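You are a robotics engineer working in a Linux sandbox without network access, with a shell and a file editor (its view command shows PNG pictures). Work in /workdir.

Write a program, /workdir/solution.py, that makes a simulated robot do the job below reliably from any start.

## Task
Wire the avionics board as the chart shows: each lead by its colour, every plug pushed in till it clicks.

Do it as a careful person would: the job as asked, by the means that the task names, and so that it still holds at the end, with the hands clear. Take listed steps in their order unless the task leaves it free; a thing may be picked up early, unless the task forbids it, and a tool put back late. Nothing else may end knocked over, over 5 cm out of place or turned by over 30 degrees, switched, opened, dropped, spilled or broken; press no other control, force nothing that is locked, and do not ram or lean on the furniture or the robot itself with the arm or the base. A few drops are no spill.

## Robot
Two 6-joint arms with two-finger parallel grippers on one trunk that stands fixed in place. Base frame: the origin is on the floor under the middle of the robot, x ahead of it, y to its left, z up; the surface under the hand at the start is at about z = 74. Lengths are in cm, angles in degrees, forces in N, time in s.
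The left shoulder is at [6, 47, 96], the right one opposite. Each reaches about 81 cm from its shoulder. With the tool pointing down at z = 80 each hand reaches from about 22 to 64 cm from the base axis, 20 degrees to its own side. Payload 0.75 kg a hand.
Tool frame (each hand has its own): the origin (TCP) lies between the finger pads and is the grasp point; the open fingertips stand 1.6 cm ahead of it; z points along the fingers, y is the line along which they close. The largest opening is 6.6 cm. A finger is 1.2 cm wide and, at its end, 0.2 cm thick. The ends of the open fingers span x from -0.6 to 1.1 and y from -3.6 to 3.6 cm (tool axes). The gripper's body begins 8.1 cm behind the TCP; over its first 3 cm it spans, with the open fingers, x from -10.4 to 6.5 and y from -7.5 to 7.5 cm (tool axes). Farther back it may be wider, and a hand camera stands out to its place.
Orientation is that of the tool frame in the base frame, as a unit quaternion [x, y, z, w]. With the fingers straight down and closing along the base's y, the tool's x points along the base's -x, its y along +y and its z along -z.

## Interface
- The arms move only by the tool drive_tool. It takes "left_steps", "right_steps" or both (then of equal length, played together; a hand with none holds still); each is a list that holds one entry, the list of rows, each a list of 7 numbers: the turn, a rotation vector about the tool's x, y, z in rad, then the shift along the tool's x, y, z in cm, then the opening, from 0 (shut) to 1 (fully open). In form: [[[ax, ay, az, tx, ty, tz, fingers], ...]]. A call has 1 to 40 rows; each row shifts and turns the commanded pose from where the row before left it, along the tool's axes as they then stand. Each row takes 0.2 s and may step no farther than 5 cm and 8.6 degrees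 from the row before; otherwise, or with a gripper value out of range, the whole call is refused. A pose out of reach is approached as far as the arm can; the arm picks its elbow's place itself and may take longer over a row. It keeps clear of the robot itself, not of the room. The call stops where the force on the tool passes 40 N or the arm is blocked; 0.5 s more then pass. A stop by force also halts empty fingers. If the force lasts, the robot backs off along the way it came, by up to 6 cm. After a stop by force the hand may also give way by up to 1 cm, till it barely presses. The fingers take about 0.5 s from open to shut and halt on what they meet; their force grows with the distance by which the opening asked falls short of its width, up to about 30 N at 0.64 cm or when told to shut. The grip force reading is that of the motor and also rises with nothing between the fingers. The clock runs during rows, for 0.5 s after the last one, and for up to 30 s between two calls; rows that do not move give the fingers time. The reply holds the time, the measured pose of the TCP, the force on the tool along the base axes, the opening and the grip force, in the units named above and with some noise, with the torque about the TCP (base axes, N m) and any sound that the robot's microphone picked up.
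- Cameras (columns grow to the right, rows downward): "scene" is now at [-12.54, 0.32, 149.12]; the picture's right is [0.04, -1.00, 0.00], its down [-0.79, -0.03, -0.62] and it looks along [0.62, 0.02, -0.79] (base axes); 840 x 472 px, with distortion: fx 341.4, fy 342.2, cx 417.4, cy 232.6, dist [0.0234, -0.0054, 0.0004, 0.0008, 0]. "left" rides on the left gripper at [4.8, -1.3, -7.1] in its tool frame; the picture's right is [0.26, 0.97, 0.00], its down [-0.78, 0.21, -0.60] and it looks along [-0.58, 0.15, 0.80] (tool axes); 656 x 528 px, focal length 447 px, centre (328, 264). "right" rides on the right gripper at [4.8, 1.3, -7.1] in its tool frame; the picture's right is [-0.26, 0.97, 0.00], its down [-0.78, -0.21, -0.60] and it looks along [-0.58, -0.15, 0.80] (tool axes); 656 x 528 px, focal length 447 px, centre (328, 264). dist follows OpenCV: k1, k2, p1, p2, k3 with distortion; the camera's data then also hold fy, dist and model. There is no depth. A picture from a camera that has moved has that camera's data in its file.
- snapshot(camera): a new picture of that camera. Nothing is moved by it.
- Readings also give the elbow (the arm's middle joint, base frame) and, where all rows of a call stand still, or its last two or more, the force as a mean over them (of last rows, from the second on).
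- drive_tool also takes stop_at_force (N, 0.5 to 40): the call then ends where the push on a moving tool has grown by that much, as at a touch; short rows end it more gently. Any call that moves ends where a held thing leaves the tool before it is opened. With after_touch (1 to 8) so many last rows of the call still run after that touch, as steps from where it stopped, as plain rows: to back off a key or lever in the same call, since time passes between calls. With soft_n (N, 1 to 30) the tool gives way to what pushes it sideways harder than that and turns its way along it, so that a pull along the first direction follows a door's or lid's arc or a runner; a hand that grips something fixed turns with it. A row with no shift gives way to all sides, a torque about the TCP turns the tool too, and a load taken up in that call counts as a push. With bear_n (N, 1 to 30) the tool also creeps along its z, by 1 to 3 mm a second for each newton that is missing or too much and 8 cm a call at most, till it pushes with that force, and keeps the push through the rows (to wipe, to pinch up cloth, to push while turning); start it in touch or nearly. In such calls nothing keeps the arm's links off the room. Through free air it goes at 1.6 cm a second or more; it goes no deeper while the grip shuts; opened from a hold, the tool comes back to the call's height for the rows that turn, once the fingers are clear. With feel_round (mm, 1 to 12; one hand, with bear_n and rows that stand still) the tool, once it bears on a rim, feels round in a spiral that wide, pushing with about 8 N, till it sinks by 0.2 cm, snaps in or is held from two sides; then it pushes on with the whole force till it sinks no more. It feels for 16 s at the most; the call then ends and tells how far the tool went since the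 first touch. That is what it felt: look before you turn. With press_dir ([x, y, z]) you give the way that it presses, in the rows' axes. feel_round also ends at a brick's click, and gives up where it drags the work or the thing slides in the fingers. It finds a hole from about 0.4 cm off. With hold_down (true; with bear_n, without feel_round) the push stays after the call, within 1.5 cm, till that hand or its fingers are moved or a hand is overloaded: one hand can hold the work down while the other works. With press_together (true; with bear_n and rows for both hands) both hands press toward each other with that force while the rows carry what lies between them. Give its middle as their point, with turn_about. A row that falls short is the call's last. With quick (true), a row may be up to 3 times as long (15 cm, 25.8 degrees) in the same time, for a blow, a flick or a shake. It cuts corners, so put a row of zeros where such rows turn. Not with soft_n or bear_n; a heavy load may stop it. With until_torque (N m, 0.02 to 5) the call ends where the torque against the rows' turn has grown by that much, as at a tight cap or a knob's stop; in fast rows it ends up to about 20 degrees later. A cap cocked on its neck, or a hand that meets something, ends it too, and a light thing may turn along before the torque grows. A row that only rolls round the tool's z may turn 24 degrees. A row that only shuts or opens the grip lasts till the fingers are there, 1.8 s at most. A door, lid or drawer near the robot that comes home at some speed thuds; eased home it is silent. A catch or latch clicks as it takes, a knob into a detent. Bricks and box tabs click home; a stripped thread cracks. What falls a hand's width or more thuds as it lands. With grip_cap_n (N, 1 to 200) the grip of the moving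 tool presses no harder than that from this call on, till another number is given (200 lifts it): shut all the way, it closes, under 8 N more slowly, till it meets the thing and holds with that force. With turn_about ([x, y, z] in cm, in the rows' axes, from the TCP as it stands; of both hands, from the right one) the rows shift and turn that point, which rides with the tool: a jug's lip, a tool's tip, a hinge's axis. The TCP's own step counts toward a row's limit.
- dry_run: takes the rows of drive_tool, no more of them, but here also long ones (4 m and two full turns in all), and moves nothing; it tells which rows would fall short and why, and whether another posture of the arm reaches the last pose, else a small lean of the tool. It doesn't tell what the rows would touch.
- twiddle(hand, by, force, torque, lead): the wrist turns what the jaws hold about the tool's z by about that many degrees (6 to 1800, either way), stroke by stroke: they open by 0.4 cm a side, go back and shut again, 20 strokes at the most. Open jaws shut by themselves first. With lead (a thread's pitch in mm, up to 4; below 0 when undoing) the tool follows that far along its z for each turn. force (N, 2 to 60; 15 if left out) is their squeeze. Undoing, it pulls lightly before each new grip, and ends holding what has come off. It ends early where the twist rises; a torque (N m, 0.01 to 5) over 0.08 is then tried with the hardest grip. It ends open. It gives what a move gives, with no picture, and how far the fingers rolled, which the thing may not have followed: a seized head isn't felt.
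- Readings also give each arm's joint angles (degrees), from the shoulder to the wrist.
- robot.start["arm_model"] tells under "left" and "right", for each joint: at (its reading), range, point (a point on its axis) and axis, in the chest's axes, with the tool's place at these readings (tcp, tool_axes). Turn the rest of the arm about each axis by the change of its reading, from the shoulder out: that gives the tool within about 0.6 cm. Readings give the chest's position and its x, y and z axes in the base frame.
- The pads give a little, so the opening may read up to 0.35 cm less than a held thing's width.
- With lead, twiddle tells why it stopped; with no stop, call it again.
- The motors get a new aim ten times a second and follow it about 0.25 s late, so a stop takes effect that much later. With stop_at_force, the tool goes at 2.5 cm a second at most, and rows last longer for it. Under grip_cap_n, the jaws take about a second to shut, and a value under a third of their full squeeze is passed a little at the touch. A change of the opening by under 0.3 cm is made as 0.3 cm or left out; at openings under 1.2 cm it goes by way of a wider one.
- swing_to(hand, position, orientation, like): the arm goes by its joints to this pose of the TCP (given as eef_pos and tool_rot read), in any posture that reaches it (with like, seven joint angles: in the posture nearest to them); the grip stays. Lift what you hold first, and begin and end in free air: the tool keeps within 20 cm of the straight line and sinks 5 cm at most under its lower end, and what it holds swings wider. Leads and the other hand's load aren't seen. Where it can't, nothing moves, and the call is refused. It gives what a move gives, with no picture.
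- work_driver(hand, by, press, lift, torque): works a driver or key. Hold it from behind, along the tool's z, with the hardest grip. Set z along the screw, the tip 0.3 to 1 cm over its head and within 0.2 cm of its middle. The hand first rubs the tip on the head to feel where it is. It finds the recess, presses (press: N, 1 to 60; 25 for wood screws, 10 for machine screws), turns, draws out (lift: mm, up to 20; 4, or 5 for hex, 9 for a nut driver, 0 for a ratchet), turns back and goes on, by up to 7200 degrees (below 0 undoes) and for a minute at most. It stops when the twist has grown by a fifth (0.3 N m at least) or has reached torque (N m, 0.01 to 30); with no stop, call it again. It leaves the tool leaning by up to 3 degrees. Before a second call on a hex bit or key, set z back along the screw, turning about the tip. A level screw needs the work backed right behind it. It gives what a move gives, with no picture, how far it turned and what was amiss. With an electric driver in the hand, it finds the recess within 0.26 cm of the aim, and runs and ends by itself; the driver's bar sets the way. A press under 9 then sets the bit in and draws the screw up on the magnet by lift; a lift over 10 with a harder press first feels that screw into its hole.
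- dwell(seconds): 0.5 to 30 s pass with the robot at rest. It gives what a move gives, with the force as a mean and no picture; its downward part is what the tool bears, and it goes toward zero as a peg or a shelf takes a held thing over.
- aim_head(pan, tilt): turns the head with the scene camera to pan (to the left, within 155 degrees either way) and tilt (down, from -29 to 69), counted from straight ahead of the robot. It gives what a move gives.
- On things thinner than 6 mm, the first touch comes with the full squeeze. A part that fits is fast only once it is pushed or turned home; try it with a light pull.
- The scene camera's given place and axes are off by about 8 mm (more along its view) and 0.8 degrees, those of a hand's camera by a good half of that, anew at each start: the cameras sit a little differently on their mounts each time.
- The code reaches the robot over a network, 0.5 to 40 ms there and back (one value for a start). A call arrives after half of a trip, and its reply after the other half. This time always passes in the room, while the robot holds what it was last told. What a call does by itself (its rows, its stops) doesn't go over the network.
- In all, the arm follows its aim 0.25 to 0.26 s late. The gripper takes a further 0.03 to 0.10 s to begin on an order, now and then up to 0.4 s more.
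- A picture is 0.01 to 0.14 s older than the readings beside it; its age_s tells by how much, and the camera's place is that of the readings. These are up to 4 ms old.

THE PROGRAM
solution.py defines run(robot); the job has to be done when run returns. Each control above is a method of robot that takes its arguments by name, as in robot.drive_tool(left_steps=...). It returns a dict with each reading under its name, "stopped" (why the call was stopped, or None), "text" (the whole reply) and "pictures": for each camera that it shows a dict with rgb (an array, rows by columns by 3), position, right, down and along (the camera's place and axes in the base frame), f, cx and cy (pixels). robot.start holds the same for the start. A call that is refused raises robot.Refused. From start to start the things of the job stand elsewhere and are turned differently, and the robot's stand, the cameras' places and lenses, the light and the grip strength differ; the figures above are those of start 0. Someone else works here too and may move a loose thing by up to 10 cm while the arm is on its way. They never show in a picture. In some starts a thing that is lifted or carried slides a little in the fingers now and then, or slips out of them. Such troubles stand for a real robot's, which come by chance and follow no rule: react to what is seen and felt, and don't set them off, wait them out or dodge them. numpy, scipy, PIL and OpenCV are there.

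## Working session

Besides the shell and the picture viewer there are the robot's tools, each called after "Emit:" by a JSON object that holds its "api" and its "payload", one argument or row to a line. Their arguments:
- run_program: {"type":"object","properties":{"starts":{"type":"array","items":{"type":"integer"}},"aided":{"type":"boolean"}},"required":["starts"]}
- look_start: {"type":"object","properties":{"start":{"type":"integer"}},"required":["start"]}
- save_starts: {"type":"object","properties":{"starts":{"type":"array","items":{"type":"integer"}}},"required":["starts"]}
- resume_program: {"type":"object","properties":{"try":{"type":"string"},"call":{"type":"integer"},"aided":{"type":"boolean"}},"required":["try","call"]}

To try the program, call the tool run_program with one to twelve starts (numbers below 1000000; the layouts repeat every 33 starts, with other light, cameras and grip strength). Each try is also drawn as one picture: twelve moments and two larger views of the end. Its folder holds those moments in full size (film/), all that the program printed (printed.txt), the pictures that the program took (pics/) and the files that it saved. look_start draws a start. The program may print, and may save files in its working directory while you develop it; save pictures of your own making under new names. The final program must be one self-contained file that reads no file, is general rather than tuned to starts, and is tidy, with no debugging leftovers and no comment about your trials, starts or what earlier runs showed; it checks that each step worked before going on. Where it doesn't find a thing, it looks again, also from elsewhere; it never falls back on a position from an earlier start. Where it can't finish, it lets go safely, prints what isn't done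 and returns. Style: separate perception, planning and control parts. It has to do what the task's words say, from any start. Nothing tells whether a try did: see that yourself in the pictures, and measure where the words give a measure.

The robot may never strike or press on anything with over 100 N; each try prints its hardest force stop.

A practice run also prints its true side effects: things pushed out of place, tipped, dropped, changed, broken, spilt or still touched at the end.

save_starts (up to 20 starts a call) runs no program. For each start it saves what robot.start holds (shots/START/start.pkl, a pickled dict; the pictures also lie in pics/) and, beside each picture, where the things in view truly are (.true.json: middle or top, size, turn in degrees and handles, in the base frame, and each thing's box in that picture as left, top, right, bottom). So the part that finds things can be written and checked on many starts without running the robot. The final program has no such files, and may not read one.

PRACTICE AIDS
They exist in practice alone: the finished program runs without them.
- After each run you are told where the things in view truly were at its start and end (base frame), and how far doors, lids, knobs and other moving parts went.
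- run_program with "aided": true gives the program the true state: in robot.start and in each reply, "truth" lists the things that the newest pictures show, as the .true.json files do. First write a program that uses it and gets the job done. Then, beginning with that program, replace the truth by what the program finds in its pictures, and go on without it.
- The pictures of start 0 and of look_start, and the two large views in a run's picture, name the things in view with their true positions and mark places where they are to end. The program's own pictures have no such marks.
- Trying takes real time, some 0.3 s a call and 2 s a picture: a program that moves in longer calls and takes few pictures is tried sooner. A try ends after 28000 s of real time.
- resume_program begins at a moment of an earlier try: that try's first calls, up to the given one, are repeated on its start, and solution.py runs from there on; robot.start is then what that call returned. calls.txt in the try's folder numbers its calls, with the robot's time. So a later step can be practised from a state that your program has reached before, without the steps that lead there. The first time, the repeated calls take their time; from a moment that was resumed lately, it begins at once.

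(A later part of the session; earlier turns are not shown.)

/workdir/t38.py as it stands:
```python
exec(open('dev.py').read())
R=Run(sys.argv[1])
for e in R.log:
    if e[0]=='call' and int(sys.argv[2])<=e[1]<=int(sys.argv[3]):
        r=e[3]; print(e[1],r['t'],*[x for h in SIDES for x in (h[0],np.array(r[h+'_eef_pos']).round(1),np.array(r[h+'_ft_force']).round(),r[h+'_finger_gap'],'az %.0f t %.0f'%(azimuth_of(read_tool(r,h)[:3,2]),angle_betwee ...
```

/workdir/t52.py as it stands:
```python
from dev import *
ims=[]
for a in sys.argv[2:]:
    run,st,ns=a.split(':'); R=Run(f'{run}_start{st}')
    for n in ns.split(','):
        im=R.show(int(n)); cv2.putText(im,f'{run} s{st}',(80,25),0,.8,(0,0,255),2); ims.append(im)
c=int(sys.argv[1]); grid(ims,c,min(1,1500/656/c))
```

View /workdir/v/m.png

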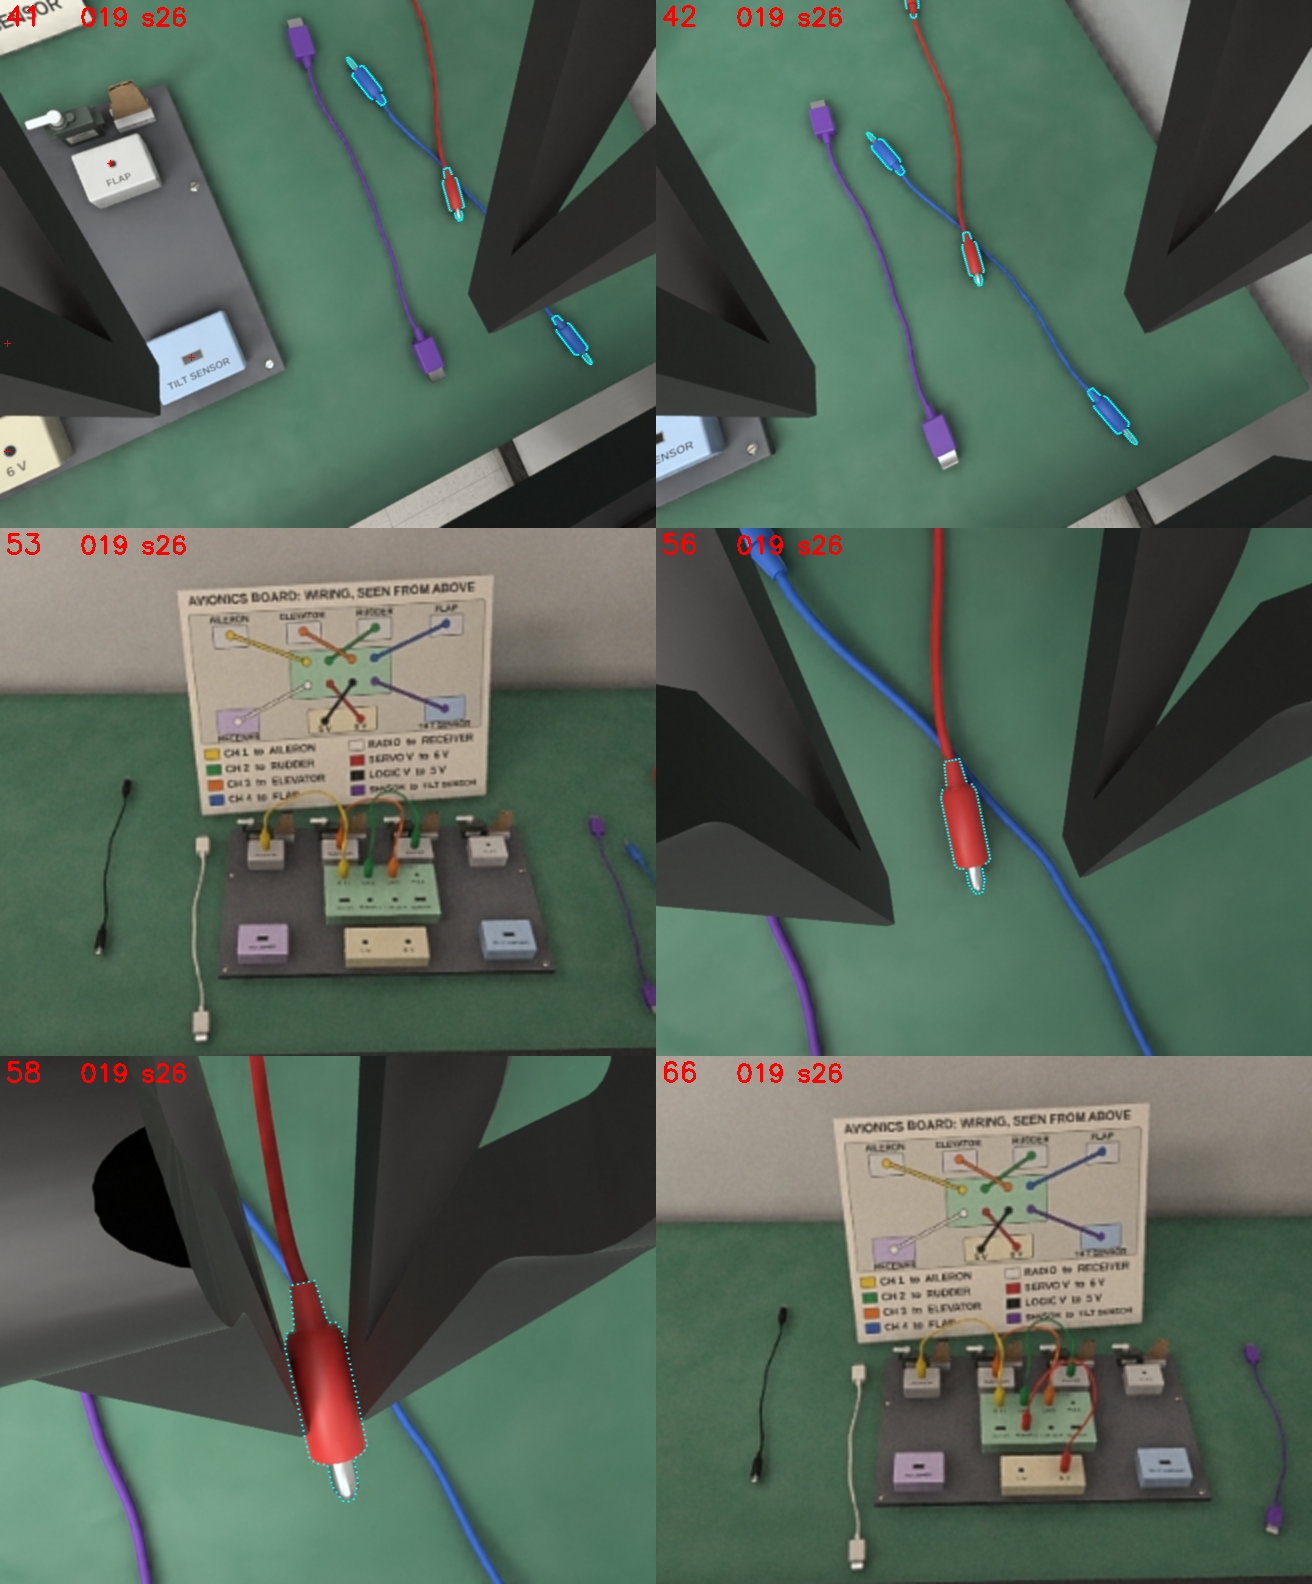

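```bash
cd /workdir && ls runs/019_start26 runs/019_start26/film; grep -n "TAKE_FROM_TABLE\|lying\|!!\|thud" runs/018_start26/dbg.txt | sed 's/  */ /g' | cut -c1-170; python t38.py 019_start26 213 237 | cut -c1-200
```

```text
runs/019_start26:
calls.txt
dbg.txt
film
film.png
log.pkl
pics
printed.txt
solution.py

runs/019_start26/film:
00_0s.png
01_44s.png
02_100s.png
03_215s.png
04_327s.png
05_499s.png
06_694s.png
07_856s.png
08_1057s.png
09_1412s.png
10_1669s.png
11_1979s.png
2: 39 c27 pic 13 lying ([38.5, 30.9], -176, 0.99, 0.6)
3: 43 c29 pic 14 lying ([38.4, 30.9], -176, 1.0, 0.5)
4: 50 c33 TAKE_FROM_TABLE orange left
46: 132 c92 pic 15 lying ([37.2, -36.5], 171, 1.0, 0.0)
47: 132 c92 pic 16 lying ([37.2, -36.6], 172, 0.98, 0.0) ([64.0, -40.9], -4, 0.92, 0.0)
48: 132 c92 TAKE_FROM_TABLE green right
90: 207 c145 pic 28 lying ([58.2, 24.1], 3, 1.0, 0.0) ([31.0, 22.8], -177, 0.98, 0.0)
91: 207 c145 pic 29 lying ([58.1, 24.2], 2, 1.0, 0.0) ([30.9, 23.0], -177, 0.98, 0.0)
92: 216 c149 TAKE_FROM_TABLE yellow left
134: 299 c210 pic 41 lying ([51.3, -43.9], 16, 1.0, 0.0) ([25.2, -51.7], -163, 0.87, 0.0)
135: 299 c210 pic 42 lying ([25.1, -51.8], -163, 0.97, 0.0) ([51.2, -44.0], 17, 0.92, 0.0)
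136: 299 c210 pic 41 lying ([40.1, -47.1], 171, 0.95, 1.0)
137: 299 c210 pic 42 lying ([40.1, -47.2], 171, 0.94, 1.0)
138: 299 c210 TAKE_FROM_TABLE red right
182: 399 c272 pic 67 lying ([46.6, -37.8], -18, 1.0, 0.1) ([23.9, -22.8], 132, 0.9, 0.1)
183: 402 c274 pic 68 lying ([46.5, -37.8], -18, 1.0, 0.6)
184: 402 c274 TAKE_FROM_TABLE blue right
235: 520 c346 pic 54 lying ([52.8, 16.1], 5, np.float64(0.98), 0.0) ([25.8, 13.6], -175, np.float64(0.87), 0.0)
236: 532 c350 TAKE_FROM_TABLE white left
214 326.7 l [ 30.2  34.3 100.5] [ 3. -0.  1.] 6.57 az -72 t 5 r [ 40.5 -47.8  81.8] [-4.  0.  1.] 3.72 az 172 t 41
216 327.9 l [ 30.2  34.3 100.6] [ 3. -2.  2.] 6.57 az -70 t 5 r [ 40.4 -48.1  77.8] [-1.  0.  0.] 2.55 az 174 t 42
218 328.9 l [ 30.2  34.3 100.5] [ 3. -1.  0.] 6.57 az -70 t 5 r [ 40.4 -48.2  77. ] [-1. -0.  1.] 2.55 az 174 t 41
219 329.9 l [ 30.2  34.3 100.5] [ 2. -2.  1.] 6.57 az -70 t 5 r [ 40.5 -48.2  76. ] [-4. -0.  7.] 2.55 az 174 t 41
220 330.9 l [ 30.2  34.3 100.5] [ 2. -2.  0.] 6.57 az -69 t 5 r [ 40.6 -48.2  76. ] [-4. -0.  6.] 1.06 az 174 t 41
221 332.4 l [ 30.2  34.3 100.5] [ 3. -1.  1.] 6.57 az -69 t 5 r [ 40.4 -48.   81.8] [ 2.  0. -3.] 1.06 az 173 t 42
223 341.6 l [ 30.2  34.3 100.5] [ 2. -1. -0.] 6.57 az -69 t 5 r [ 55.9 -50.3 113.3] [ 0.  0. -1.] 1.06 az -14 t 29
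224 345.4 l [ 30.2  34.3 100.5] [ 2. -0.  0.] 6.57 az -68 t 5 r [ 37.1 -18.2 112.4] [-2. -2. -1.] 1.06 az 56 t 27
225 348.7 l [37.9 -3.2 95.6] [-2.  2.  1.] 6.57 az -78 t 52 r [ 37.1 -18.2 112.4] [-2. -1. -2.] 1.06 az 56 t 27
227 350.1 l [38.1 -3.3 95.6] [-3.  3.  1.] 6.57 az -78 t 52 r [ 37.2 -18.1 112.5] [-1. -2. -1.] 1.06 az 56 t 27
229 351.3 l [38.9 -4.5 95.8] [-3.  4.  0.] 3.95 az -77 t 55 r [ 37.2 -18.1 112.5] [-2.  0. -0.] 1.06 az 56 t 27
230 352.3 l [39.6 -9.1 94.7] [-4.  3.  1.] 3.95 az -78 t 55 r [ 37.2 -18.1 112.5] [-1. -1. -1.] 1.06 az 56 t 27
232 353.7 l [ 40.1 -13.2  93.4] [-3.  5.  1.] 3.95 az -77 t 59 r [ 37.2 -18.1 112.5] [-1. -0.  1.] 1.06 az 56 t 27
234 354.8 l [ 40.1 -13.3  93.5] [-2.  3.  1.] 1.06 az -77 t 59 r [ 37.2 -18.1 112.5] [-0. -0. -0.] 1.06 az 56 t 27
236 361.0 l [40.4 -7.3 86.3] [ 1. -1.  0.] 1.06 az -23 t 48 r [ 34.6 -18.   89.8] [ 1. -1.  1.] 1.06 az 83 t 50
237 362.1 l [40.2 -7.2 81. ] [ 1. -2.  1.] 1.06 az -23 t 47 r [ 34.6 -18.   89.8] [ 0. -0.  2.] 1.06 az 83 t 50
```

```bash
cd /workdir && cat src/f_planning.py
```

```text
# =============================================================================
# Planning: where the hands may be, and how they get there
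# =============================================================================

PINCH = np.array([0.2, 0, 0.9])
PLUG_GRIP = np.array([0, 0, -1.5])
CORD_GRIP = CORD_END - [0, 0, 2.5]
SLANT, CORD_SLANT = 50, 75
TIP_BALLS, FINGER_BALLS = 12, 32
CORD_ARCH = 1.5


def grip_pose(point, slant, across=False):
    """A plug's pose in the tool's frame, pinched at a point, with its pin slanting from the fingers towards the camera."""
    axes = rotation([0, np.radians(slant), 0]) @ rotation([0, 0, np.pi / 2 * across])
    return pose(axes, PINCH) @ pose(None, -point)


def upright(place, azimuth):
    """Pose of a plug that points down, with its width across the azimuth."""
    return pose(tool_axes(azimuth, 0), place)


def hanging_from(cord_end, direction, length):
    """Where the middle of a plug comes to rest on a length of cord that leaves its hold in a direction."""
    bend = angle_between(direction, -UP) / 180
    aside = unit(direction * [1, 1, 0]) * 4.1 * bend ** 2
    return cord_end + aside - UP * (length - 4.2 * bend ** 2 + MIDDLE[2] - CORD_END[2])


@dataclass
class Stance:
    """A hand's true pose with the arm's joint angles, the balls that it fills, and how awkward it is."""
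    side: str
    tool: np.ndarray
    q: np.ndarray
    balls: np.ndarray
    cost: float


def cheapest(options, key=first):
    """The option of the least cost, or None if none is possible."""
    best = min(options, key=key, default=None)
    return None if best is None or key(best) == np.inf else best


def best_stance(stances):
    return cheapest(stances, lambda stance: stance.cost)


def gap_between(balls, others):
    if not len(balls) or not len(others):
        return np.inf
    apart = np.linalg.norm(balls[:, None, :3] - others[None, :, :3], axis=2)
    return (apart - balls[:, 3:] - others[:, 3]).min()


def hand_gap(balls, others):
    """Clearance between two hands. Finger and finger are granted more, since they have to meet at a plug."""
    return min(gap_between(balls[:FINGER_BALLS], others[:FINGER_BALLS]) + 1.3,
               gap_between(balls[FINGER_BALLS:], others), gap_between(balls[:FINGER_BALLS], others[FINGER_BALLS:]))


def crowding(gap, least, plenty):
    """Cost of a clearance: none from plenty on, and endless under the least."""
    lack = max(0.0, (plenty - gap) / (plenty - least))
    return np.inf if lack > 1 else 10 * lack ** 2 + 20 * lack ** 10


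class MouthSearch:
    """Where a socket's mouth may lie beside the aim, along the camera's line of sight and across it."""
    CATCH, HEIGHT_PER_DEPTH = 0.13, -0.6

    def __init__(self, azimuth, doubt):
        self.axes = np.array([heading(azimuth), heading(azimuth + 90)])
        self.places = np.array(list(product(np.linspace(-0.6, 0.6, 25), repeat=2)))
        self.odds, self.touched = (1 + np.sum((self.places / doubt) ** 2, 1) / 5) ** -3.5, False

    def caught(self, places):
        """The chance that a pin set down at each of these places slips into a mouth at each place."""
        return np.exp(-(np.linalg.norm(places[..., None, :] - self.places, axis=-1) / self.CATCH) ** 3)

    def best(self):
        return self.places[np.argmax(self.caught(self.places) @ self.odds)] @ self.axes

    def missed(self, offset):
        """Takes in where the pin came to stand. A top that is higher than it looked is also nearer to the camera."""
        self.odds *= 1 - 0.85 * self.caught(self.axes @ offset)
        if not self.touched:
            self.odds *= 0.2 + np.exp(-((offset[2] - self.HEIGHT_PER_DEPTH * self.places[:, 0]) / 0.1) ** 2)
        self.touched = True


class Planner:
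    """Knows what stands in the room, and rates poses and ways of the hands.

    Up to whim is added to each cost at random, so that a step that has failed is next tried in another way.
    """
    STAND = ((-20, 0, 70), (40, 70, 15))

    def __init__(self, calibration, wall_y):
        self.calibration, self.chains, self.wall_y = calibration, calibration.chains, wall_y
        self.seated = {}
        self.whim, self.dice = 0.0, np.random.default_rng(0)
        depth = SOCKET_HEIGHT / 2
        modules = [((*middle, -depth), (*size, depth)) for middle, size, _ in MODULES]
        others = [((0, 0, -SOCKET_HEIGHT), (*PLATE_HALF, SOCKET_HEIGHT - PLATE_DEPTH)),
                  ((10.3, 0, 0), (1.2, PLATE_HALF[1], 4.2)), ((29, 0, 0), (10, 24, 30)), ((0, 0, -SOCKET_HEIGHT - 50), (200, 200, 50))]
        self.boxes = np.array(modules + others)

    @property
    def table_z(self):
        return self.calibration.board()[2, 3] - SOCKET_HEIGHT

    def free_sockets(self):
        return [name for name in SOCKETS if name not in self.seated]

    def plug_balls(self, seated):
        """The plugs in these sockets with the first bit of their cords."""
        return np.array([(*self.calibration.socket(name) + height * UP, radius) for name, plug in seated.items()
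                         for height, radius in ((0.9, plug.width / 2), (2.0, plug.width / 2), (3.1, 0.35), (4.0, 0.1))]).reshape(-1, 4)

    def room_gap(self, balls):
        """Least clearance between the balls and what is fixed in the room."""
        def to_boxes(points, boxes):
            beyond = np.abs(points[:, None] - boxes[:, 0]) - boxes[:, 1]
            return (np.linalg.norm(np.maximum(beyond, 0), axis=2) + np.minimum(beyond.max(2), 0)).min(1)

        on_board = to_boxes(carry(inverse(self.calibration.board()), balls[:, :3]), self.boxes)
        nearest = np.minimum.reduce([on_board, to_boxes(balls[:, :3], np.array([self.STAND])), balls[:, 1] - self.wall_y - 1.5])
        return (nearest - balls[:, 3]).min()

    def balls(self, side, tool, q, gap):
        local = gripper_balls(side, gap)
        points = self.chains[side].links(q)[1]
        forearm = [(*points[4] + share * (points[2] - points[4]), 3.5) for share in (0.17, 0.34, 0.5, 0.75, 1)]
        return np.vstack([np.column_stack([carry(tool, local[:, :3]), local[:, 3]]), forearm])

    @staticmethod
    def strain(q):
        """Cost of a posture that nears a joint's stop, the straight elbow or the straight wrist."""
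        _, shoulder, elbow, twist, bend, roll = np.degrees(q)
        return (crowding(shoulder, -28, -10) + crowding(-shoulder, -65, -56) + crowding(elbow, 30, 52)
                + crowding(-elbow, -165, -145) + crowding(-abs(twist), -160, -110) + crowding(bend, 12, 28)
                + crowding(-bend, -120, -108) + crowding(-abs(roll), -167, -145))

    def stance(self, side, tool, gap, others=(), seated=None):
        """Rates a hand's pose among the room, the seated plugs and other stances; the fingertips may touch the room.

        A hand that points back to its own side costs more, for it winds the cord round its fingers on the way there.
        """
        q = self.chains[side].posture(tool)
        cost = np.inf if q is None else self.strain(q)
        if cost == np.inf:
            return Stance(side, tool, q, np.zeros((0, 4)), cost)
        balls = self.balls(side, tool, q, gap)
        cost += crowding(self.room_gap(balls[TIP_BALLS:]), 0.1, 1.5)
        cost += crowding(gap_between(balls, self.plug_balls(self.seated if seated is None else seated)), -0.4, 1.2)
        cost += max((crowding(hand_gap(balls, other.balls), 1.5, 5) for other in others), default=0)
        cost += 25 * ramp(tool[1, 2] * OUTWARD[side], 0.45, 0.75)
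        return Stance(side, tool, q, balls, cost + self.whim * self.dice.random())

    def route(self, starts, goals, gaps, tether, detours):
        """Legs that take the hands from their readings to the goals' with room to spare, or None.

        A leg is a goal for each hand that moves and the height of its arch. tether(tools) tells by how much
        the lead in hand would be overstretched. The detours are readings to go by if no direct way is free.
        """
        plugs = np.vstack([self.plug_balls(self.seated) + [0, 0, rise, 0] for rise in (0, CORD_ARCH)])

        def room(postures):
            tools = {side: self.calibration.tool(side, postures[side]) for side in SIDES}
            balls = {side: self.balls(side, tools[side], postures[side], gaps[side]) for side in SIDES}
            fixed = min(min(self.room_gap(balls[side]), gap_between(balls[side], plugs)) for side in goals)
            return np.array([fixed, gap_between(*balls.values()), -tether(tools)])

        def shortfall(postures, legs, bearable):
            postures, worst = dict(postures), 0.0
            for ends, lift in legs:
                shares = np.linspace(0, 1, 16)[1:]
                paths = {side: self.chains[side].between(postures[side], ends[side], shares, lift) for side in ends}
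                for k in range(len(shares)):
                    postures.update({side: path[k] for side, path in paths.items()})
                    worst = max(worst, (wanted - room(postures)).max())
                    if worst >= bearable:
                        return worst
            return worst

        def direct(postures, ends, bearable):
            orders = [[ends]] + [[{side: ends[side]} for side in order] for order in permutations(ends) if len(ends) > 1]
            best = (bearable, None)
            for lift, order in product((0, 4, 8, 14), orders):
                legs = [(part, lift) for part in order]
                best = min(best, (shortfall(postures, legs, best[0]), legs), key=first)
                if best[0] <= 0:
                    break
            return best

        wanted = np.minimum.reduce([[2.5, 3.0, 0.0], room(starts), room({**starts, **goals})]) - 0.3
        best = direct(starts, goals, 1.2)
        for via in detours:
            if best[0] < 0.5:
                break
            there = direct(starts, via, best[0])
            onward = direct({**starts, **via}, goals, best[0]) if there[1] else there
            if onward[1]:
                best = (max(there[0], onward[0]), there[1] + onward[1])
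        return best[1]
```

```bash
cd /workdir && python t52.py 3 019:26:59,61,63 018:26:60,62,64; grep -n "pic 5[6-9]\|pic 6[0-8]" runs/018_start26/dbg.txt | sed 's/  */ /g' | cut -c1-110
```

```text
139: 315 c212 pic 56 mark 0.93 at [ 39.98 -47.07 74.41] moved [-0.09 0.03 -0.05] tilt 90 
140: 317 c214 pic 57 mark 0.95 at [ 39.95 -47.05 74.44] moved [-0.03 0.02 0.03] tilt 88 
142: 321 c219 pic 58 mark 0.97 at [ 40.11 -46.86 80.47] moved [0.06 0. 0.01] tilt 90 
147: 336 c223 pic 59 mark 0.98 at [ 40.42 -13.85 91.55] moved [ 1.07 -0.71 -0.04] tilt 2 
148: 338 c225 pic 60 mark 0.97 at [ 40.25 -13.74 91.49] moved [ 0.9 -0.6 -0.1] tilt 2 
150: 340 c228 pic 61 mark 0.99 at [ 40.15 -13.58 91.51] moved [-0.1 0.16 0.03] tilt 5 
151: 342 c230 pic 62 mark 0.97 at [ 40.07 -13.45 91.58] moved [-0.08 0.13 0.07] tilt 6 
153: 345 c235 pic 63 mark 0.98 at [ 40.08 -13.43 91.6 ] moved [-0.01 0.04 0. ] tilt 3 
158: 352 c238 pic 64 mark 0.98 at [41.24 -6.46 80.47] moved [-0.05 0.01 -0.01] tilt 1 
160: 352 c238 pic 64 left sockets 1 shift [-0. 0. -0.01]
167: 374 c253 pic 65 mark 0.92 at [ 35.07 -10.89 80.31] moved [ 0.02 -0. -0.02] tilt 1 
169: 374 c253 pic 65 right sockets 1 shift [-0.03 -0.05 -0. ]
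181: 393 c270 pic 66 scene
182: 399 c272 pic 67 lying ([46.6, -37.8], -18, 1.0, 0.1) ([23.9, -22.8], 132, 0.9, 0.1)
183: 402 c274 pic 68 lying ([46.5, -37.8], -18, 1.0, 0.6)Traceback (most recent call last):
  File "/workdir/t52.py", line 4, in <module>
    run,st,ns=a.split(':'); R=Run(f'{run}_start{st}')
                              ~~~^^^^^^^^^^^^^^^^^^^^
  File "/workdir/dev.py", line 19, in __init__
    s.dir='runs/'+name; s.log,s.st=load(s.dir+'/log.pkl')
                                   ~~~~^^^^^^^^^^^^^^^^^^
  File "/workdir/dev.py", line 4, in load
    def load(f): return pickle.load(open(f,'rb'))
                                    ~~~~^^^^^^^^
FileNotFoundError: [Errno 2] No such file or directory: 'runs/018_start26/log.pkl'
```

View /workdir/v/m.png

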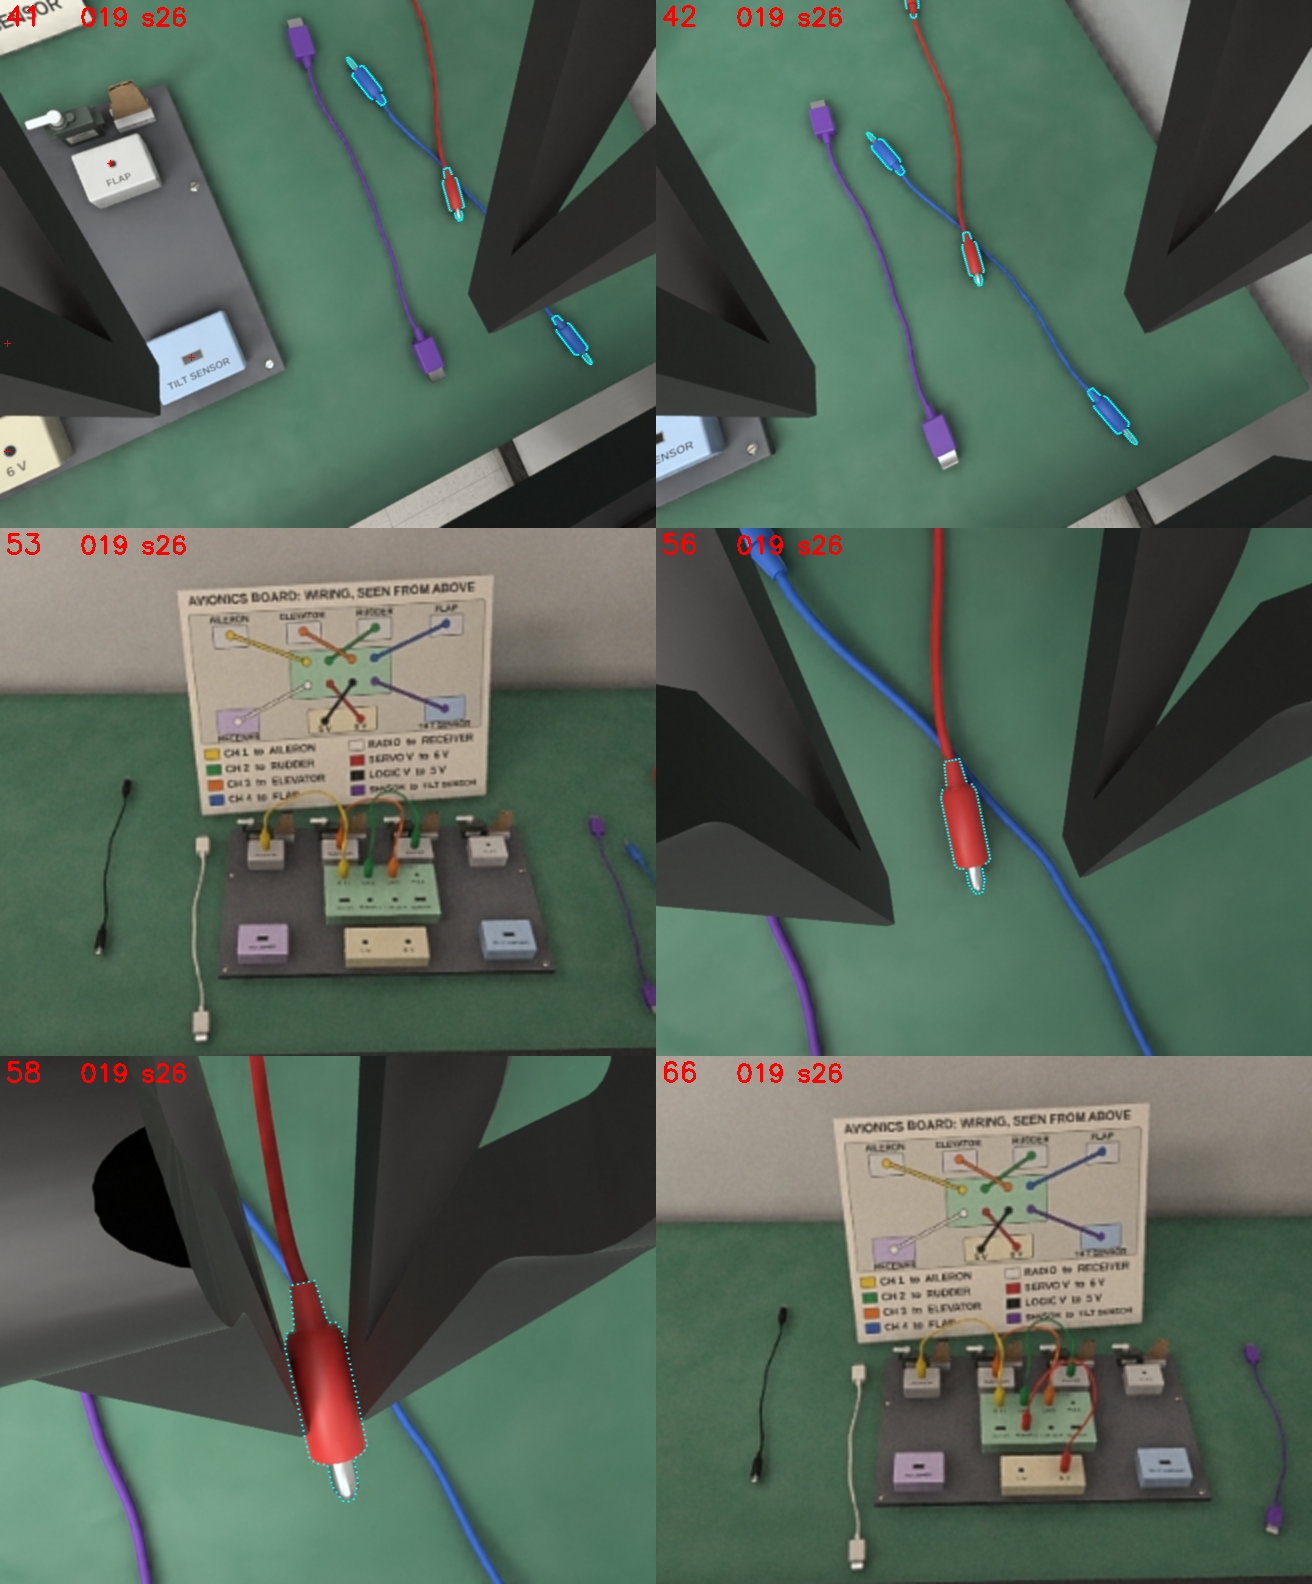

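```bash
cd /workdir && cat > t62.py <<'E'
import cv2,glob,os,sys,numpy as np
ims=[]
for a in sys.argv[3:]:
    run,st,ns=a.split(':')
    fs=[f for f in sorted(glob.glob(f'runs/{run}_start{st}/pics/*.png'),key=lambda f:int(os.path.basename(f).split('_')[0])) if not os.path.basename(f).startswith('000')]
    for n in ns.split(','):
        f=fs[int(n)-1]; im=cv2.imread(f)
        im=cv2.resize(im[60:324,256:584],(656,528),interpolation=cv2.INTER_CUBIC) if 'scene' in f else im[::-1,::-1].copy()
        cv2.putText(im,f'{run} s{st} {n}',(5,25),0,.9,(0,0,255),2); ims.append(cv2.resize(im,None,fx=float(sys.argv[2]),fy=float(sys.argv[2]),interpolation=cv2.INTER_AREA))
c=int(sys.argv[1]); ims+=[ims[0]*0]*(-len(ims)%c)
cv2.imwrite('v/m.png',np.vstack([np.hstack(ims[i:i+c]) for i in range(0,len(ims),c)]))
E
python t62.py 3 0.65 019:26:59,61,63 018:26:59,61,63,66,67,68
```

```text
(no output)
```

View /workdir/v/m.png

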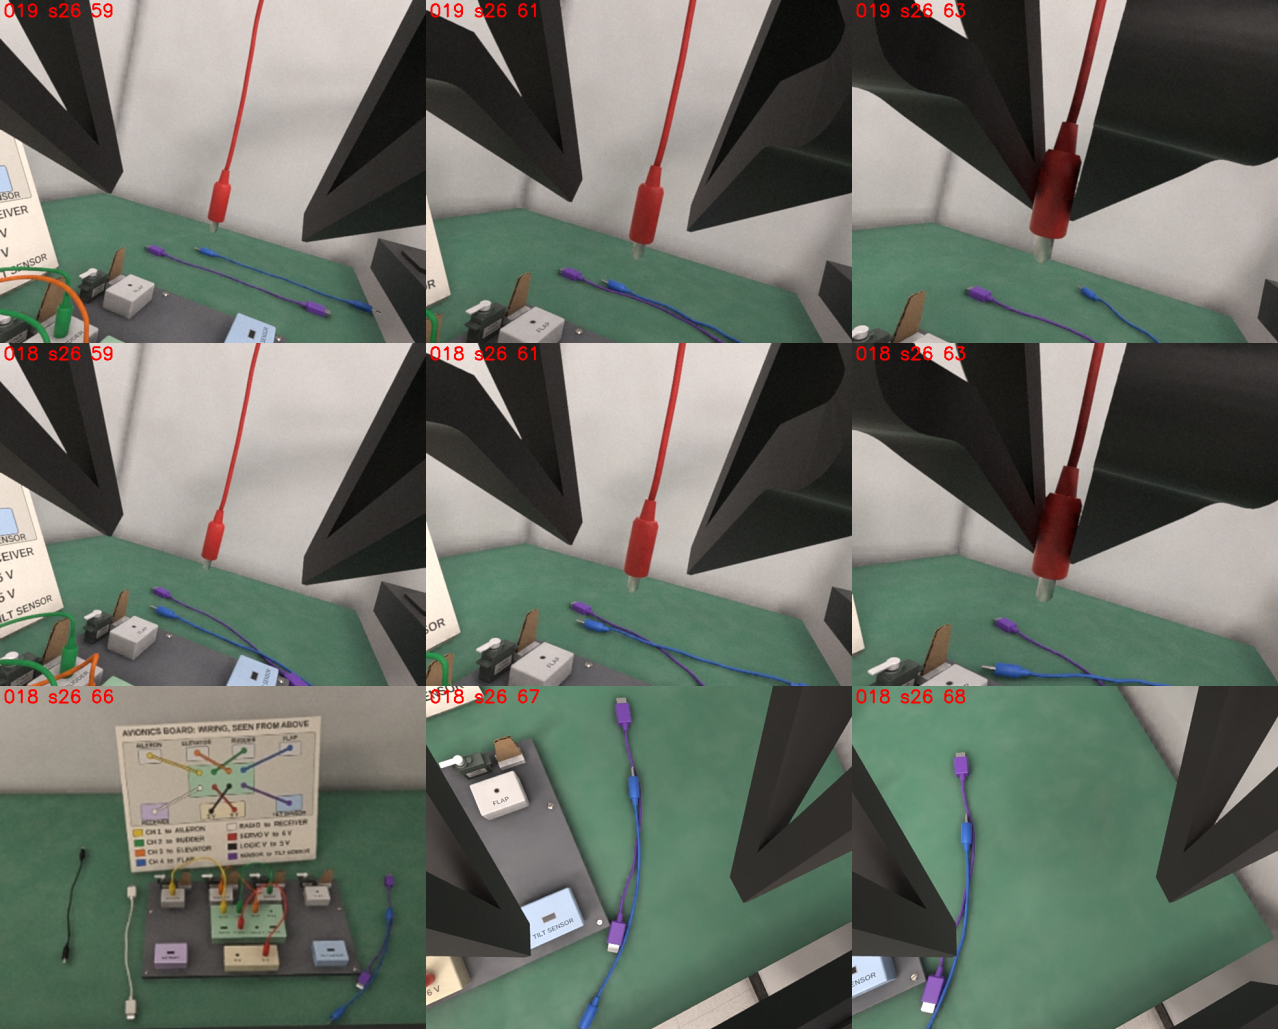

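```bash
cd /workdir && sed -n 150,256p src/d_plugs.py; cat t46.py
```

```text
    """Poses in the camera's frame that cover the looks which a plug may have, T first."""
    def steps(variance, step, most):
        count = min(most, int(2.2 * np.sqrt(variance) / step + 0.5))
        return step * np.array(sorted(range(-count, count + 1), key=abs))

    middle = carry(T, MIDDLE)
    sight = T[:3, :3].T @ unit(middle)
    level, crosswise, turning = unit(sight * [1, 1, 0]), unit(np.cross(sight, UP)), covariance[3:, 3:]
    return [shifted(nudged(turned_about_middle(T, level * turn + crosswise * lean), np.r_[0, 0, 0, UP * roll]), middle * np.expm1(far))
            for far in steps(sight @ covariance[:3, :3] @ sight / (middle @ middle), 0.12, 1)
            for turn in steps(level @ turning @ level, 0.17, 8)
            for lean in steps(crosswise @ turning @ crosswise, 0.45, 3)
            for roll in steps(turning[2, 2], 0.5, 3)]


def find_plug(picture, lead, expected, widenings=(), least=0.45):
    """The best sighting of a plug near where it is expected, or None. The search is widened till the plug shows clearly."""
    prior, best = inverse(picture.pose) @ expected.pose, (least, None)
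    for stage, widening in enumerate((0, *widenings)):
        covariance = expected.covariance + widening
        radius = 0.5 + 3 * np.sqrt(np.diag(covariance)[:3].max())
        free = np.r_[1, 1, 1, 1, 1, not lead.plug.round]
        starts = search_plug(picture, lead, likely_poses(prior, covariance * np.outer(free, free)), radius)
        for start in starts if stage else [*starts, prior]:
            seen = fit_plug(picture, lead, prior, covariance, start)
            miss = twist_between(prior, seen.pose)
            best = max(best, (seen.mark - 0.008 * miss @ np.linalg.solve(covariance, miss) - 0.05 * stage, seen), key=first)
        if best[0] > 0.82:
            break
    return best[1] and Sighting(picture.pose @ best[1].pose, best[1].covariance, best[1].mark)


def lying_pose(middle, direction, on_edge):
    """Pose of a plug that lies level, flat or on its narrow side."""
    direction = unit(direction * [1, 1, 0])
    return pose(frame_along(direction, UP if on_edge else np.cross(direction, UP)), middle) @ pose(None, -MIDDLE)


def lies_on_edge(plug, T):
    return not plug.round and abs(T[2, 1]) > 0.7


def resting_place(picture, pixel, height, board):
    """Where a point is that shows at a pixel and lies at a height over a module, the plate or the table."""
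    for depth in (0, PLATE_DEPTH, SOCKET_HEIGHT):
        place = picture.on_level(pixel, board[2, 3] - depth + height)
        if floor_depth(board, place) <= depth:
            return place


def on_mat_or_board(picture, place, board):
    around = place + ring(3, -0.5)
    pixels = picture.project(around)
    fitting = is_mat(lookup(picture.rgb, pixels)) | [floor_depth(board, point) < SOCKET_HEIGHT for point in around]
    return 2 * np.sum(fitting & picture.shows(pixels)) > picture.shows(pixels).sum()


def lying_plugs(picture, lead, board):
    """All sightings of a lead's plugs that lie about, best first."""
    plug, to_camera = lead.plug, inverse(picture.pose)
    centre = picture.on_level(picture.centre, board[2, 3] - PLATE_DEPTH)
    guesses = [to_camera @ lying_pose(centre, heading(a), on_edge) for on_edge in {False, not plug.round} for a in range(0, 360, 10)]
    fits, found = [], []
    for T in search_plug(picture, lead, guesses, 60, 8):
        rough = picture.pose @ T
        on_edge = lies_on_edge(plug, rough)
        middle = resting_place(picture, picture.pixels(carry(T, MIDDLE)), (plug.width if on_edge else plug.thickness) / 2, board)
        T = to_camera @ lying_pose(middle, rough[:3, 2], on_edge)
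        seen = fit_plug(picture, lead, T, lying_doubt(on_edge, 0.4, 1, 10, 4), T)
        fits.append(Sighting(picture.pose @ seen.pose, seen.covariance, seen.mark - 0.04 * on_edge))
    for seen in sorted(fits, key=lambda sighting: -sighting.mark):
        if seen.mark > 0.68 and all(np.linalg.norm(seen.middle - other.middle) > 3 for other in found):
            found.append(seen)
    return [seen for seen in found if on_mat_or_board(picture, seen.middle, board)]


def lying_doubt(on_edge, height, place, turn_deg, lean_deg):
    if on_edge:
        return spread((place, height, place), (lean_deg, turn_deg, lean_deg))
    return spread((height, place, place), (turn_deg, lean_deg, lean_deg))


def clutter(picture, lead, sighting):
    """How much of other leads lies where the fingers would come down beside a plug, 0 to 1."""
    along = unit(sighting.pose[:3, 2] * [1, 1, 0])
    offsets = np.linspace(0.1, 1.1, 9) + lead.plug.width / 2
    points = [sighting.middle - 0.4 * UP + a * along + b * np.cross(along, UP)
              for a in np.linspace(-1.2, 1.2, 7) for b in np.r_[offsets, -offsets]]
    pixels = picture.project(points)
    colours = lookup(picture.rgb, pixels)
    others = np.max([likeness(colours, other.colour) for other in CHART if other is not lead], 0)
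    return min(1.0, 8 * np.mean((others > 0.5) & picture.shows(pixels)))


def follow_cord(picture, lead, sighting):
    """How far a lying lead shows unbroken from this plug on, and the lead that lies over it there, if any."""
    own = ((likeness(picture.rgb, lead.colour) > 0.3) & (picture.hidden == 0)).astype(np.uint8)
    middle = picture.project(sighting.middle)
    cv2.line(own, *(tuple(map(int, pixel)) for pixel in (middle, picture.project(carry(sighting.pose, CORD_END)))), 1, 3)
    labels = cv2.connectedComponents(own)[1]
    pixels = np.argwhere(labels == lookup(labels, middle))[:, ::-1]
    distances = np.linalg.norm(picture.on_level(pixels, sighting.middle[2]) - sighting.middle, axis=1)
    around = pixels[distances.argmax()] + np.array(list(product(range(-5, 6), repeat=2)))
    if distances.max() > CORD_LENGTH + 2 or not picture.shows(around).all():
        return CORD_LENGTH, None
    shares = [(np.mean(likeness(lookup(picture.rgb, around), other.colour) > 0.4), other) for other in CHART if other is not lead]
    return distances.max(), max([(0.12, None)] + shares, key=first)[1]
from dev import *
for d in [f'runs/{a}' for a in sys.argv[1:]]:
    R=Run(d[5:]); print(d[5:])
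    ns=[n for n in range(12,20) if n in R.looks and R.looks[n]['tool'][2,3]>95 and abs(R.looks[n]['tool'][1,3]-R.looks[n]['board'][1,3])>19][:4]
    for lead in CHART:
        out=[]
        for n in ns:
            if (R.looks[n]['side']=='left')!=(lead.colour in('orange','black','yellow','white')): continue
            p=R.pic(n)
            for s in lying_plugs(p,lead,R.looks[n]['board']):
                r,c=follow_cord(p,lead,s); out.append('%d:(%.0f,%.0f) m%.2f r%.0f%s'%(n,*s.middle[:2],s.mark,r,' <'+c.colour if c else ''))
        if len(out)<2 or any('r23' not in o for o in out): print('  ',lead.colour,*out,sep='  ',flush=True)
```

```bash
cd /workdir && cat src/c_picture.py | sed -n 1,151p; sed -n 1,60p src/b_models.py
```

```text
# =============================================================================
# Perception: pictures and outlines
# =============================================================================

def ramp(x, low, high):
    """0 at low, 1 at high, linear between."""
    return np.clip((x - low) / (high - low), 0, 1)


class Picture:
    """A colour-balanced picture with its lens and its camera's best known pose."""

    def __init__(self, data, gains=(1, 1, 1)):
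        rgb = data["rgb"].astype(np.float32) * np.float32(gains)
        self.focal = float(data["f"])
        self.centre = np.array([data["cx"], data["cy"]]) - 0.5
        if "dist" in data:
            lens = np.array([[self.focal, 0, data["cx"]], [0, data.get("fy", self.focal), data["cy"]], [0, 0, 1]])
            ideal = np.array([[self.focal, 0, data["cx"]], [0, self.focal, data["cy"]], [0, 0, 1]])
            rgb = cv2.undistort(rgb, lens, np.array(data["dist"], float), None, ideal)
        self.rgb = cv2.GaussianBlur(rgb, (0, 0), 0.7)
        self.size = np.array(rgb.shape[1::-1])
        axes = np.column_stack([data["right"], data["down"], data["along"]])
        self.pose = pose(Rotation.from_matrix(axes).as_matrix(), data["position"])
        self.hidden = np.zeros(rgb.shape[:2], np.uint8)

    def pixels(self, seen):
        """Pixels of points in the camera's frame."""
        return self.focal * seen[..., :2] / np.maximum(seen[..., 2:], 0.5) + self.centre

    def project(self, points):
        return self.pixels(carry(inverse(self.pose), points))

    def rays(self, pixels):
        flat = (np.asarray(pixels, float) - self.centre) / self.focal
        return unit(np.concatenate([flat, np.ones_like(flat[..., :1])], -1)) @ self.pose[:3, :3].T

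    def on_level(self, pixels, z):
        """Where the pixels' rays meet a level plane."""
        rays, eye = self.rays(pixels), self.pose[:3, 3]
        return eye + rays * (z - eye[2]) / np.minimum(rays[..., 2:], -1e-3)

    def shows(self, pixels, margin=3):
        inside = ((pixels > margin) & (pixels < self.size - 1 - margin)).all(-1)
        return inside & (lookup(self.hidden, pixels) == 0)

    def slopes(self, T, points):
        """Pixels of an object's points, and their change with a twist of its pose T in the camera's frame."""
        seen = carry(T, points)
        depth = np.maximum(seen[:, 2], 0.5)
        lens = np.zeros((len(seen), 2, 3))
        lens[:, 0, 0] = lens[:, 1, 1] = 1
        lens[:, :, 2] = -seen[:, :2] / depth[:, None]
        shift = self.focal / depth[:, None, None] * lens @ T[:3, :3]
        return self.pixels(seen), np.concatenate([shift, np.cross(points[:, None], shift)], 2)


def lookup(image, pixels):
    """Nearest pixels' values."""
    at = np.rint(pixels).astype(np.int32)
    return image[np.clip(at[..., 1], 0, image.shape[0] - 1), np.clip(at[..., 0], 0, image.shape[1] - 1)]


def sample(image, grid):
    """Interpolated values on a two-dimensional grid of pixels."""
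    return cv2.remap(image, grid.astype(np.float32), None, cv2.INTER_LINEAR, borderMode=cv2.BORDER_REPLICATE)


def outline(picture, parts, T, count=110):
    """Points on the common outline of convex parts: place on the object, outward normal in the picture, part."""
    rings = []
    for corners in parts:
        pixels = picture.pixels(carry(T, corners))
        order = cv2.convexHull(pixels.astype(np.float32), returnPoints=False).ravel()
        sides = np.roll(pixels[order], -1, 0) - pixels[order]
        normals = unit(sides[:, ::-1] * [1, -1])
        rings.append((corners[order], pixels[order], normals, np.linalg.norm(sides, axis=1)))
    step = max(2.0, sum(ring[3].sum() for ring in rings) / count)
    found = []
    for i, (corners, pixels, normals, lengths) in enumerate(rings):
        ends = np.cumsum(lengths)
        along = np.arange(step / 2, ends[-1], step)
        side = np.searchsorted(ends, along)
        share = 1 - (ends[side] - along) / lengths[side]
        points = corners[side] + share[:, None] * (np.roll(corners, -1, 0) - corners)[side]
        at = picture.pixels(carry(T, points))
        free = np.ones(len(at), bool)
        for j, (_, other, other_normals, _) in enumerate(rings):
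            if j != i:
                free &= np.einsum("pkd,kd->pk", at[:, None] - other, other_normals).max(1) > 1.5
        found.append((points[free], normals[side][free], np.full(free.sum(), i)))
    return [np.concatenate(column) for column in zip(*found)]


def find_edges(picture, pixels, normals, reach, belongs, depth):
    """Offset of the likeliest colour step along each normal, and how clear it is (0 to 1).

    belongs(inner, outer) rates the colours on the two sides of each step, up to depth pixels from it.
    """
    offsets, margin = np.arange(-reach, reach + 0.01, 0.5), 2 * depth
    grid = pixels[:, None] + np.arange(-reach - depth, reach + depth + 0.01, 0.5)[None, :, None] * normals[:, None]
    aside = 1.2 * (normals[:, ::-1] * [1, -1])[:, None]
    colours = sum(sample(picture.rgb, grid + k * aside) for k in (-1, 0, 1)) / 3

    def beside(distance):
        return [colours[:, margin + k:margin + k + len(offsets)] for k in (-int(2 * distance), int(2 * distance))]

    inner, outer = beside(2)
    across = outer - inner
    contrast = np.linalg.norm(across, axis=2)
    slope = np.einsum("psc,psc->ps", np.subtract(*beside(0.5)), -across) / (contrast + 1e-3)
    rating = np.maximum(belongs(inner, outer), 0.9 * belongs(*beside(depth)))
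    peak = np.zeros_like(slope, bool)
    peak[:, 1:-1] = (slope[:, 1:-1] >= slope[:, :-2]) & (slope[:, 1:-1] > slope[:, 2:])
    score = peak * np.sqrt(np.maximum(slope, 0)) * rating * np.exp(-0.7 * (offsets / reach) ** 2)
    rows, best = np.arange(len(pixels)), np.clip(score.argmax(1), 1, len(offsets) - 2)
    before, at, after = (slope[rows, best + k] for k in (-1, 0, 1))
    fine = np.clip(0.25 * (after - before) / np.maximum(2 * at - before - after, 1e-3), -0.3, 0.3)
    clear = (score[rows, best] > 0) * ramp(contrast[rows, best], 7, 25) * ramp(rating[rows, best], 0.1, 0.5)
    return offsets[best] + fine, clear


def fit_outline(picture, parts, prior, covariance, belongs, reaches, start, usable=None, depth=2):
    """Pose in the camera's frame that lays an object's outline on the picture's edges.

    Gives the pose, its covariance, and the share of each part's visible outline that lies on an edge.
    """
    T, bias = start, 0.0
    pull = np.zeros((7, 7))
    pull[:6, :6], pull[6, 6] = np.linalg.inv(covariance), 1 / 0.4 ** 2
    for reach in reaches:
        points, normals, part = outline(picture, parts, T)
        pixels = picture.pixels(carry(T, points))
        keep = picture.shows(pixels) & (True if usable is None else usable(points))
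        if keep.sum() < 8:
            return T, covariance, np.zeros(len(parts))
        points, normals, part, pixels = points[keep], normals[keep], part[keep], pixels[keep]
        offsets, clear = find_edges(picture, pixels, normals, reach, lambda a, b: belongs(a, b, part[:, None]), depth)
        edges = np.sum(pixels * normals, 1) + offsets
        for tolerance in np.maximum(reach * np.array([0.7, 0.4, 0.25, 0.2]), 0.7):
            pixels, slopes = picture.slopes(T, points)
            misses = edges - np.sum(pixels * normals, 1) - bias
            J = np.c_[np.einsum("pd,pdk->pk", normals, slopes), np.ones(len(misses))]
            weights = clear / (1 + (misses / tolerance) ** 2) ** 2 / (1.5 * tolerance) ** 2
            information = J.T * weights @ J + pull
            step = np.linalg.solve(information, J.T @ (weights * misses) + pull @ np.r_[twist_between(T, prior), -bias])
            T, bias = nudged(T, step), bias + step[6]
    agrees = clear * (np.abs(misses) < 1.5)
    support = np.array([agrees[part == i].sum() / max(3, np.sum(part == i)) for i in range(len(parts))])
    return T, np.linalg.inv(information)[:6, :6], support

# =============================================================================
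# What the things of the job and the gripper are like
# =============================================================================

SIDES = ("left", "right")
OTHER = {"left": "right", "right": "left"}
OUTWARD = {"left": 1, "right": -1}

# The board's frame lies in the plane of the sockets, amid the flight controller's; x points away from the robot.
SOCKETS = {
    "CH1": (2, 4.8), "CH2": (2, 1.6), "CH3": (2, -1.6), "CH4": (2, -4.8),
    "RADIO": (-2, 4.8), "SERVO V": (-2, 1.6), "LOGIC V": (-2, -1.6), "SENSOR": (-2, -4.8),
    "AILERON": (7, 15), "ELEVATOR": (7, 5), "RUDDER": (7, -5), "FLAP": (7, -15),
    "5 V": (-8.4, 2.6), "6 V": (-8.4, -2.6), "RECEIVER": (-7.6, 15), "TILT SENSOR": (-7.6, -15),
}
SOCKET_HEIGHT, PLATE_DEPTH, PLATE_HALF = 3.2, 2.1, (11.6, 20.4)
# Each module's top: middle, half size and colour.
MODULES = [
    ((-0.3, 0), (4.1, 7.2), (150, 186, 157)), ((-8.4, 0), (2.2, 5), (197, 191, 170)),
    ((-7.65, 15), (2.25, 3), (175, 164, 194)), ((-7.65, -15), (2.25, 3), (167, 190, 211)),
    *(((6.7, y), (1.8, 2.4), (197, 198, 195)) for y in (15, 5, -5, -15)),
]
USUAL_TABLE_Z = 74.0
CORD_LENGTH, CORD_WIDTH, BODY_LENGTH, RELIEF_LENGTH, PLAY = 23.0, 0.35, 2.6, 0.9, 0.075


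def floor_depth(board, place):
    """How far under the sockets' plane a thing comes to lie at a place."""
    at = carry(inverse(board), place)[:2]
    if any((abs(at - middle) < size).all() for middle, size, _ in MODULES):
        return 0
    return PLATE_DEPTH if (abs(at) < PLATE_HALF).all() else SOCKET_HEIGHT


def ring(radius, z):
    turn = np.linspace(0, 2 * np.pi, 20, endpoint=False)
    return np.column_stack([radius * np.cos(turn), radius * np.sin(turn), np.full(20, z)])


def slab(half_x, half_y, z):
    return np.array([(x, y, z) for x in (-half_x, half_x) for y in (-half_y, half_y)], float)


class Plug:
    """A kind of plug. Its frame is on the shoulder that meets the socket; z runs to the tip, y along its width."""

    def __init__(self, thickness, width, pin_thickness, pin_width, pin_length):
        self.thickness, self.width, self.pin_length = thickness, width, pin_length
        self.round = thickness == width
        r, back = width / 2, -BODY_LENGTH
        if self.round:
            body = [ring(r - 0.04, 0), ring(r, -0.05), ring(r, back + 0.25), ring(r - 0.1, back)]
            pin = [ring(pin_width / 2, 0), ring(pin_width / 2, pin_length - 0.35), ring(pin_width / 4, pin_length)]
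            self.mouth = ring(pin_width / 2 + PLAY, 0)
        else:
            body = [slab(thickness / 2 - x, r - y, z) for inset, x, y in ((0, .1, .1), (.1, 0, .1), (.1, .1, 0))
                    for z in (-inset, back + inset)]
            pin = [slab(pin_thickness / 2, pin_width / 2, z) for z in (0, pin_length - 0.3)]
            pin.append(slab(pin_thickness / 4, pin_width / 2, pin_length))
```

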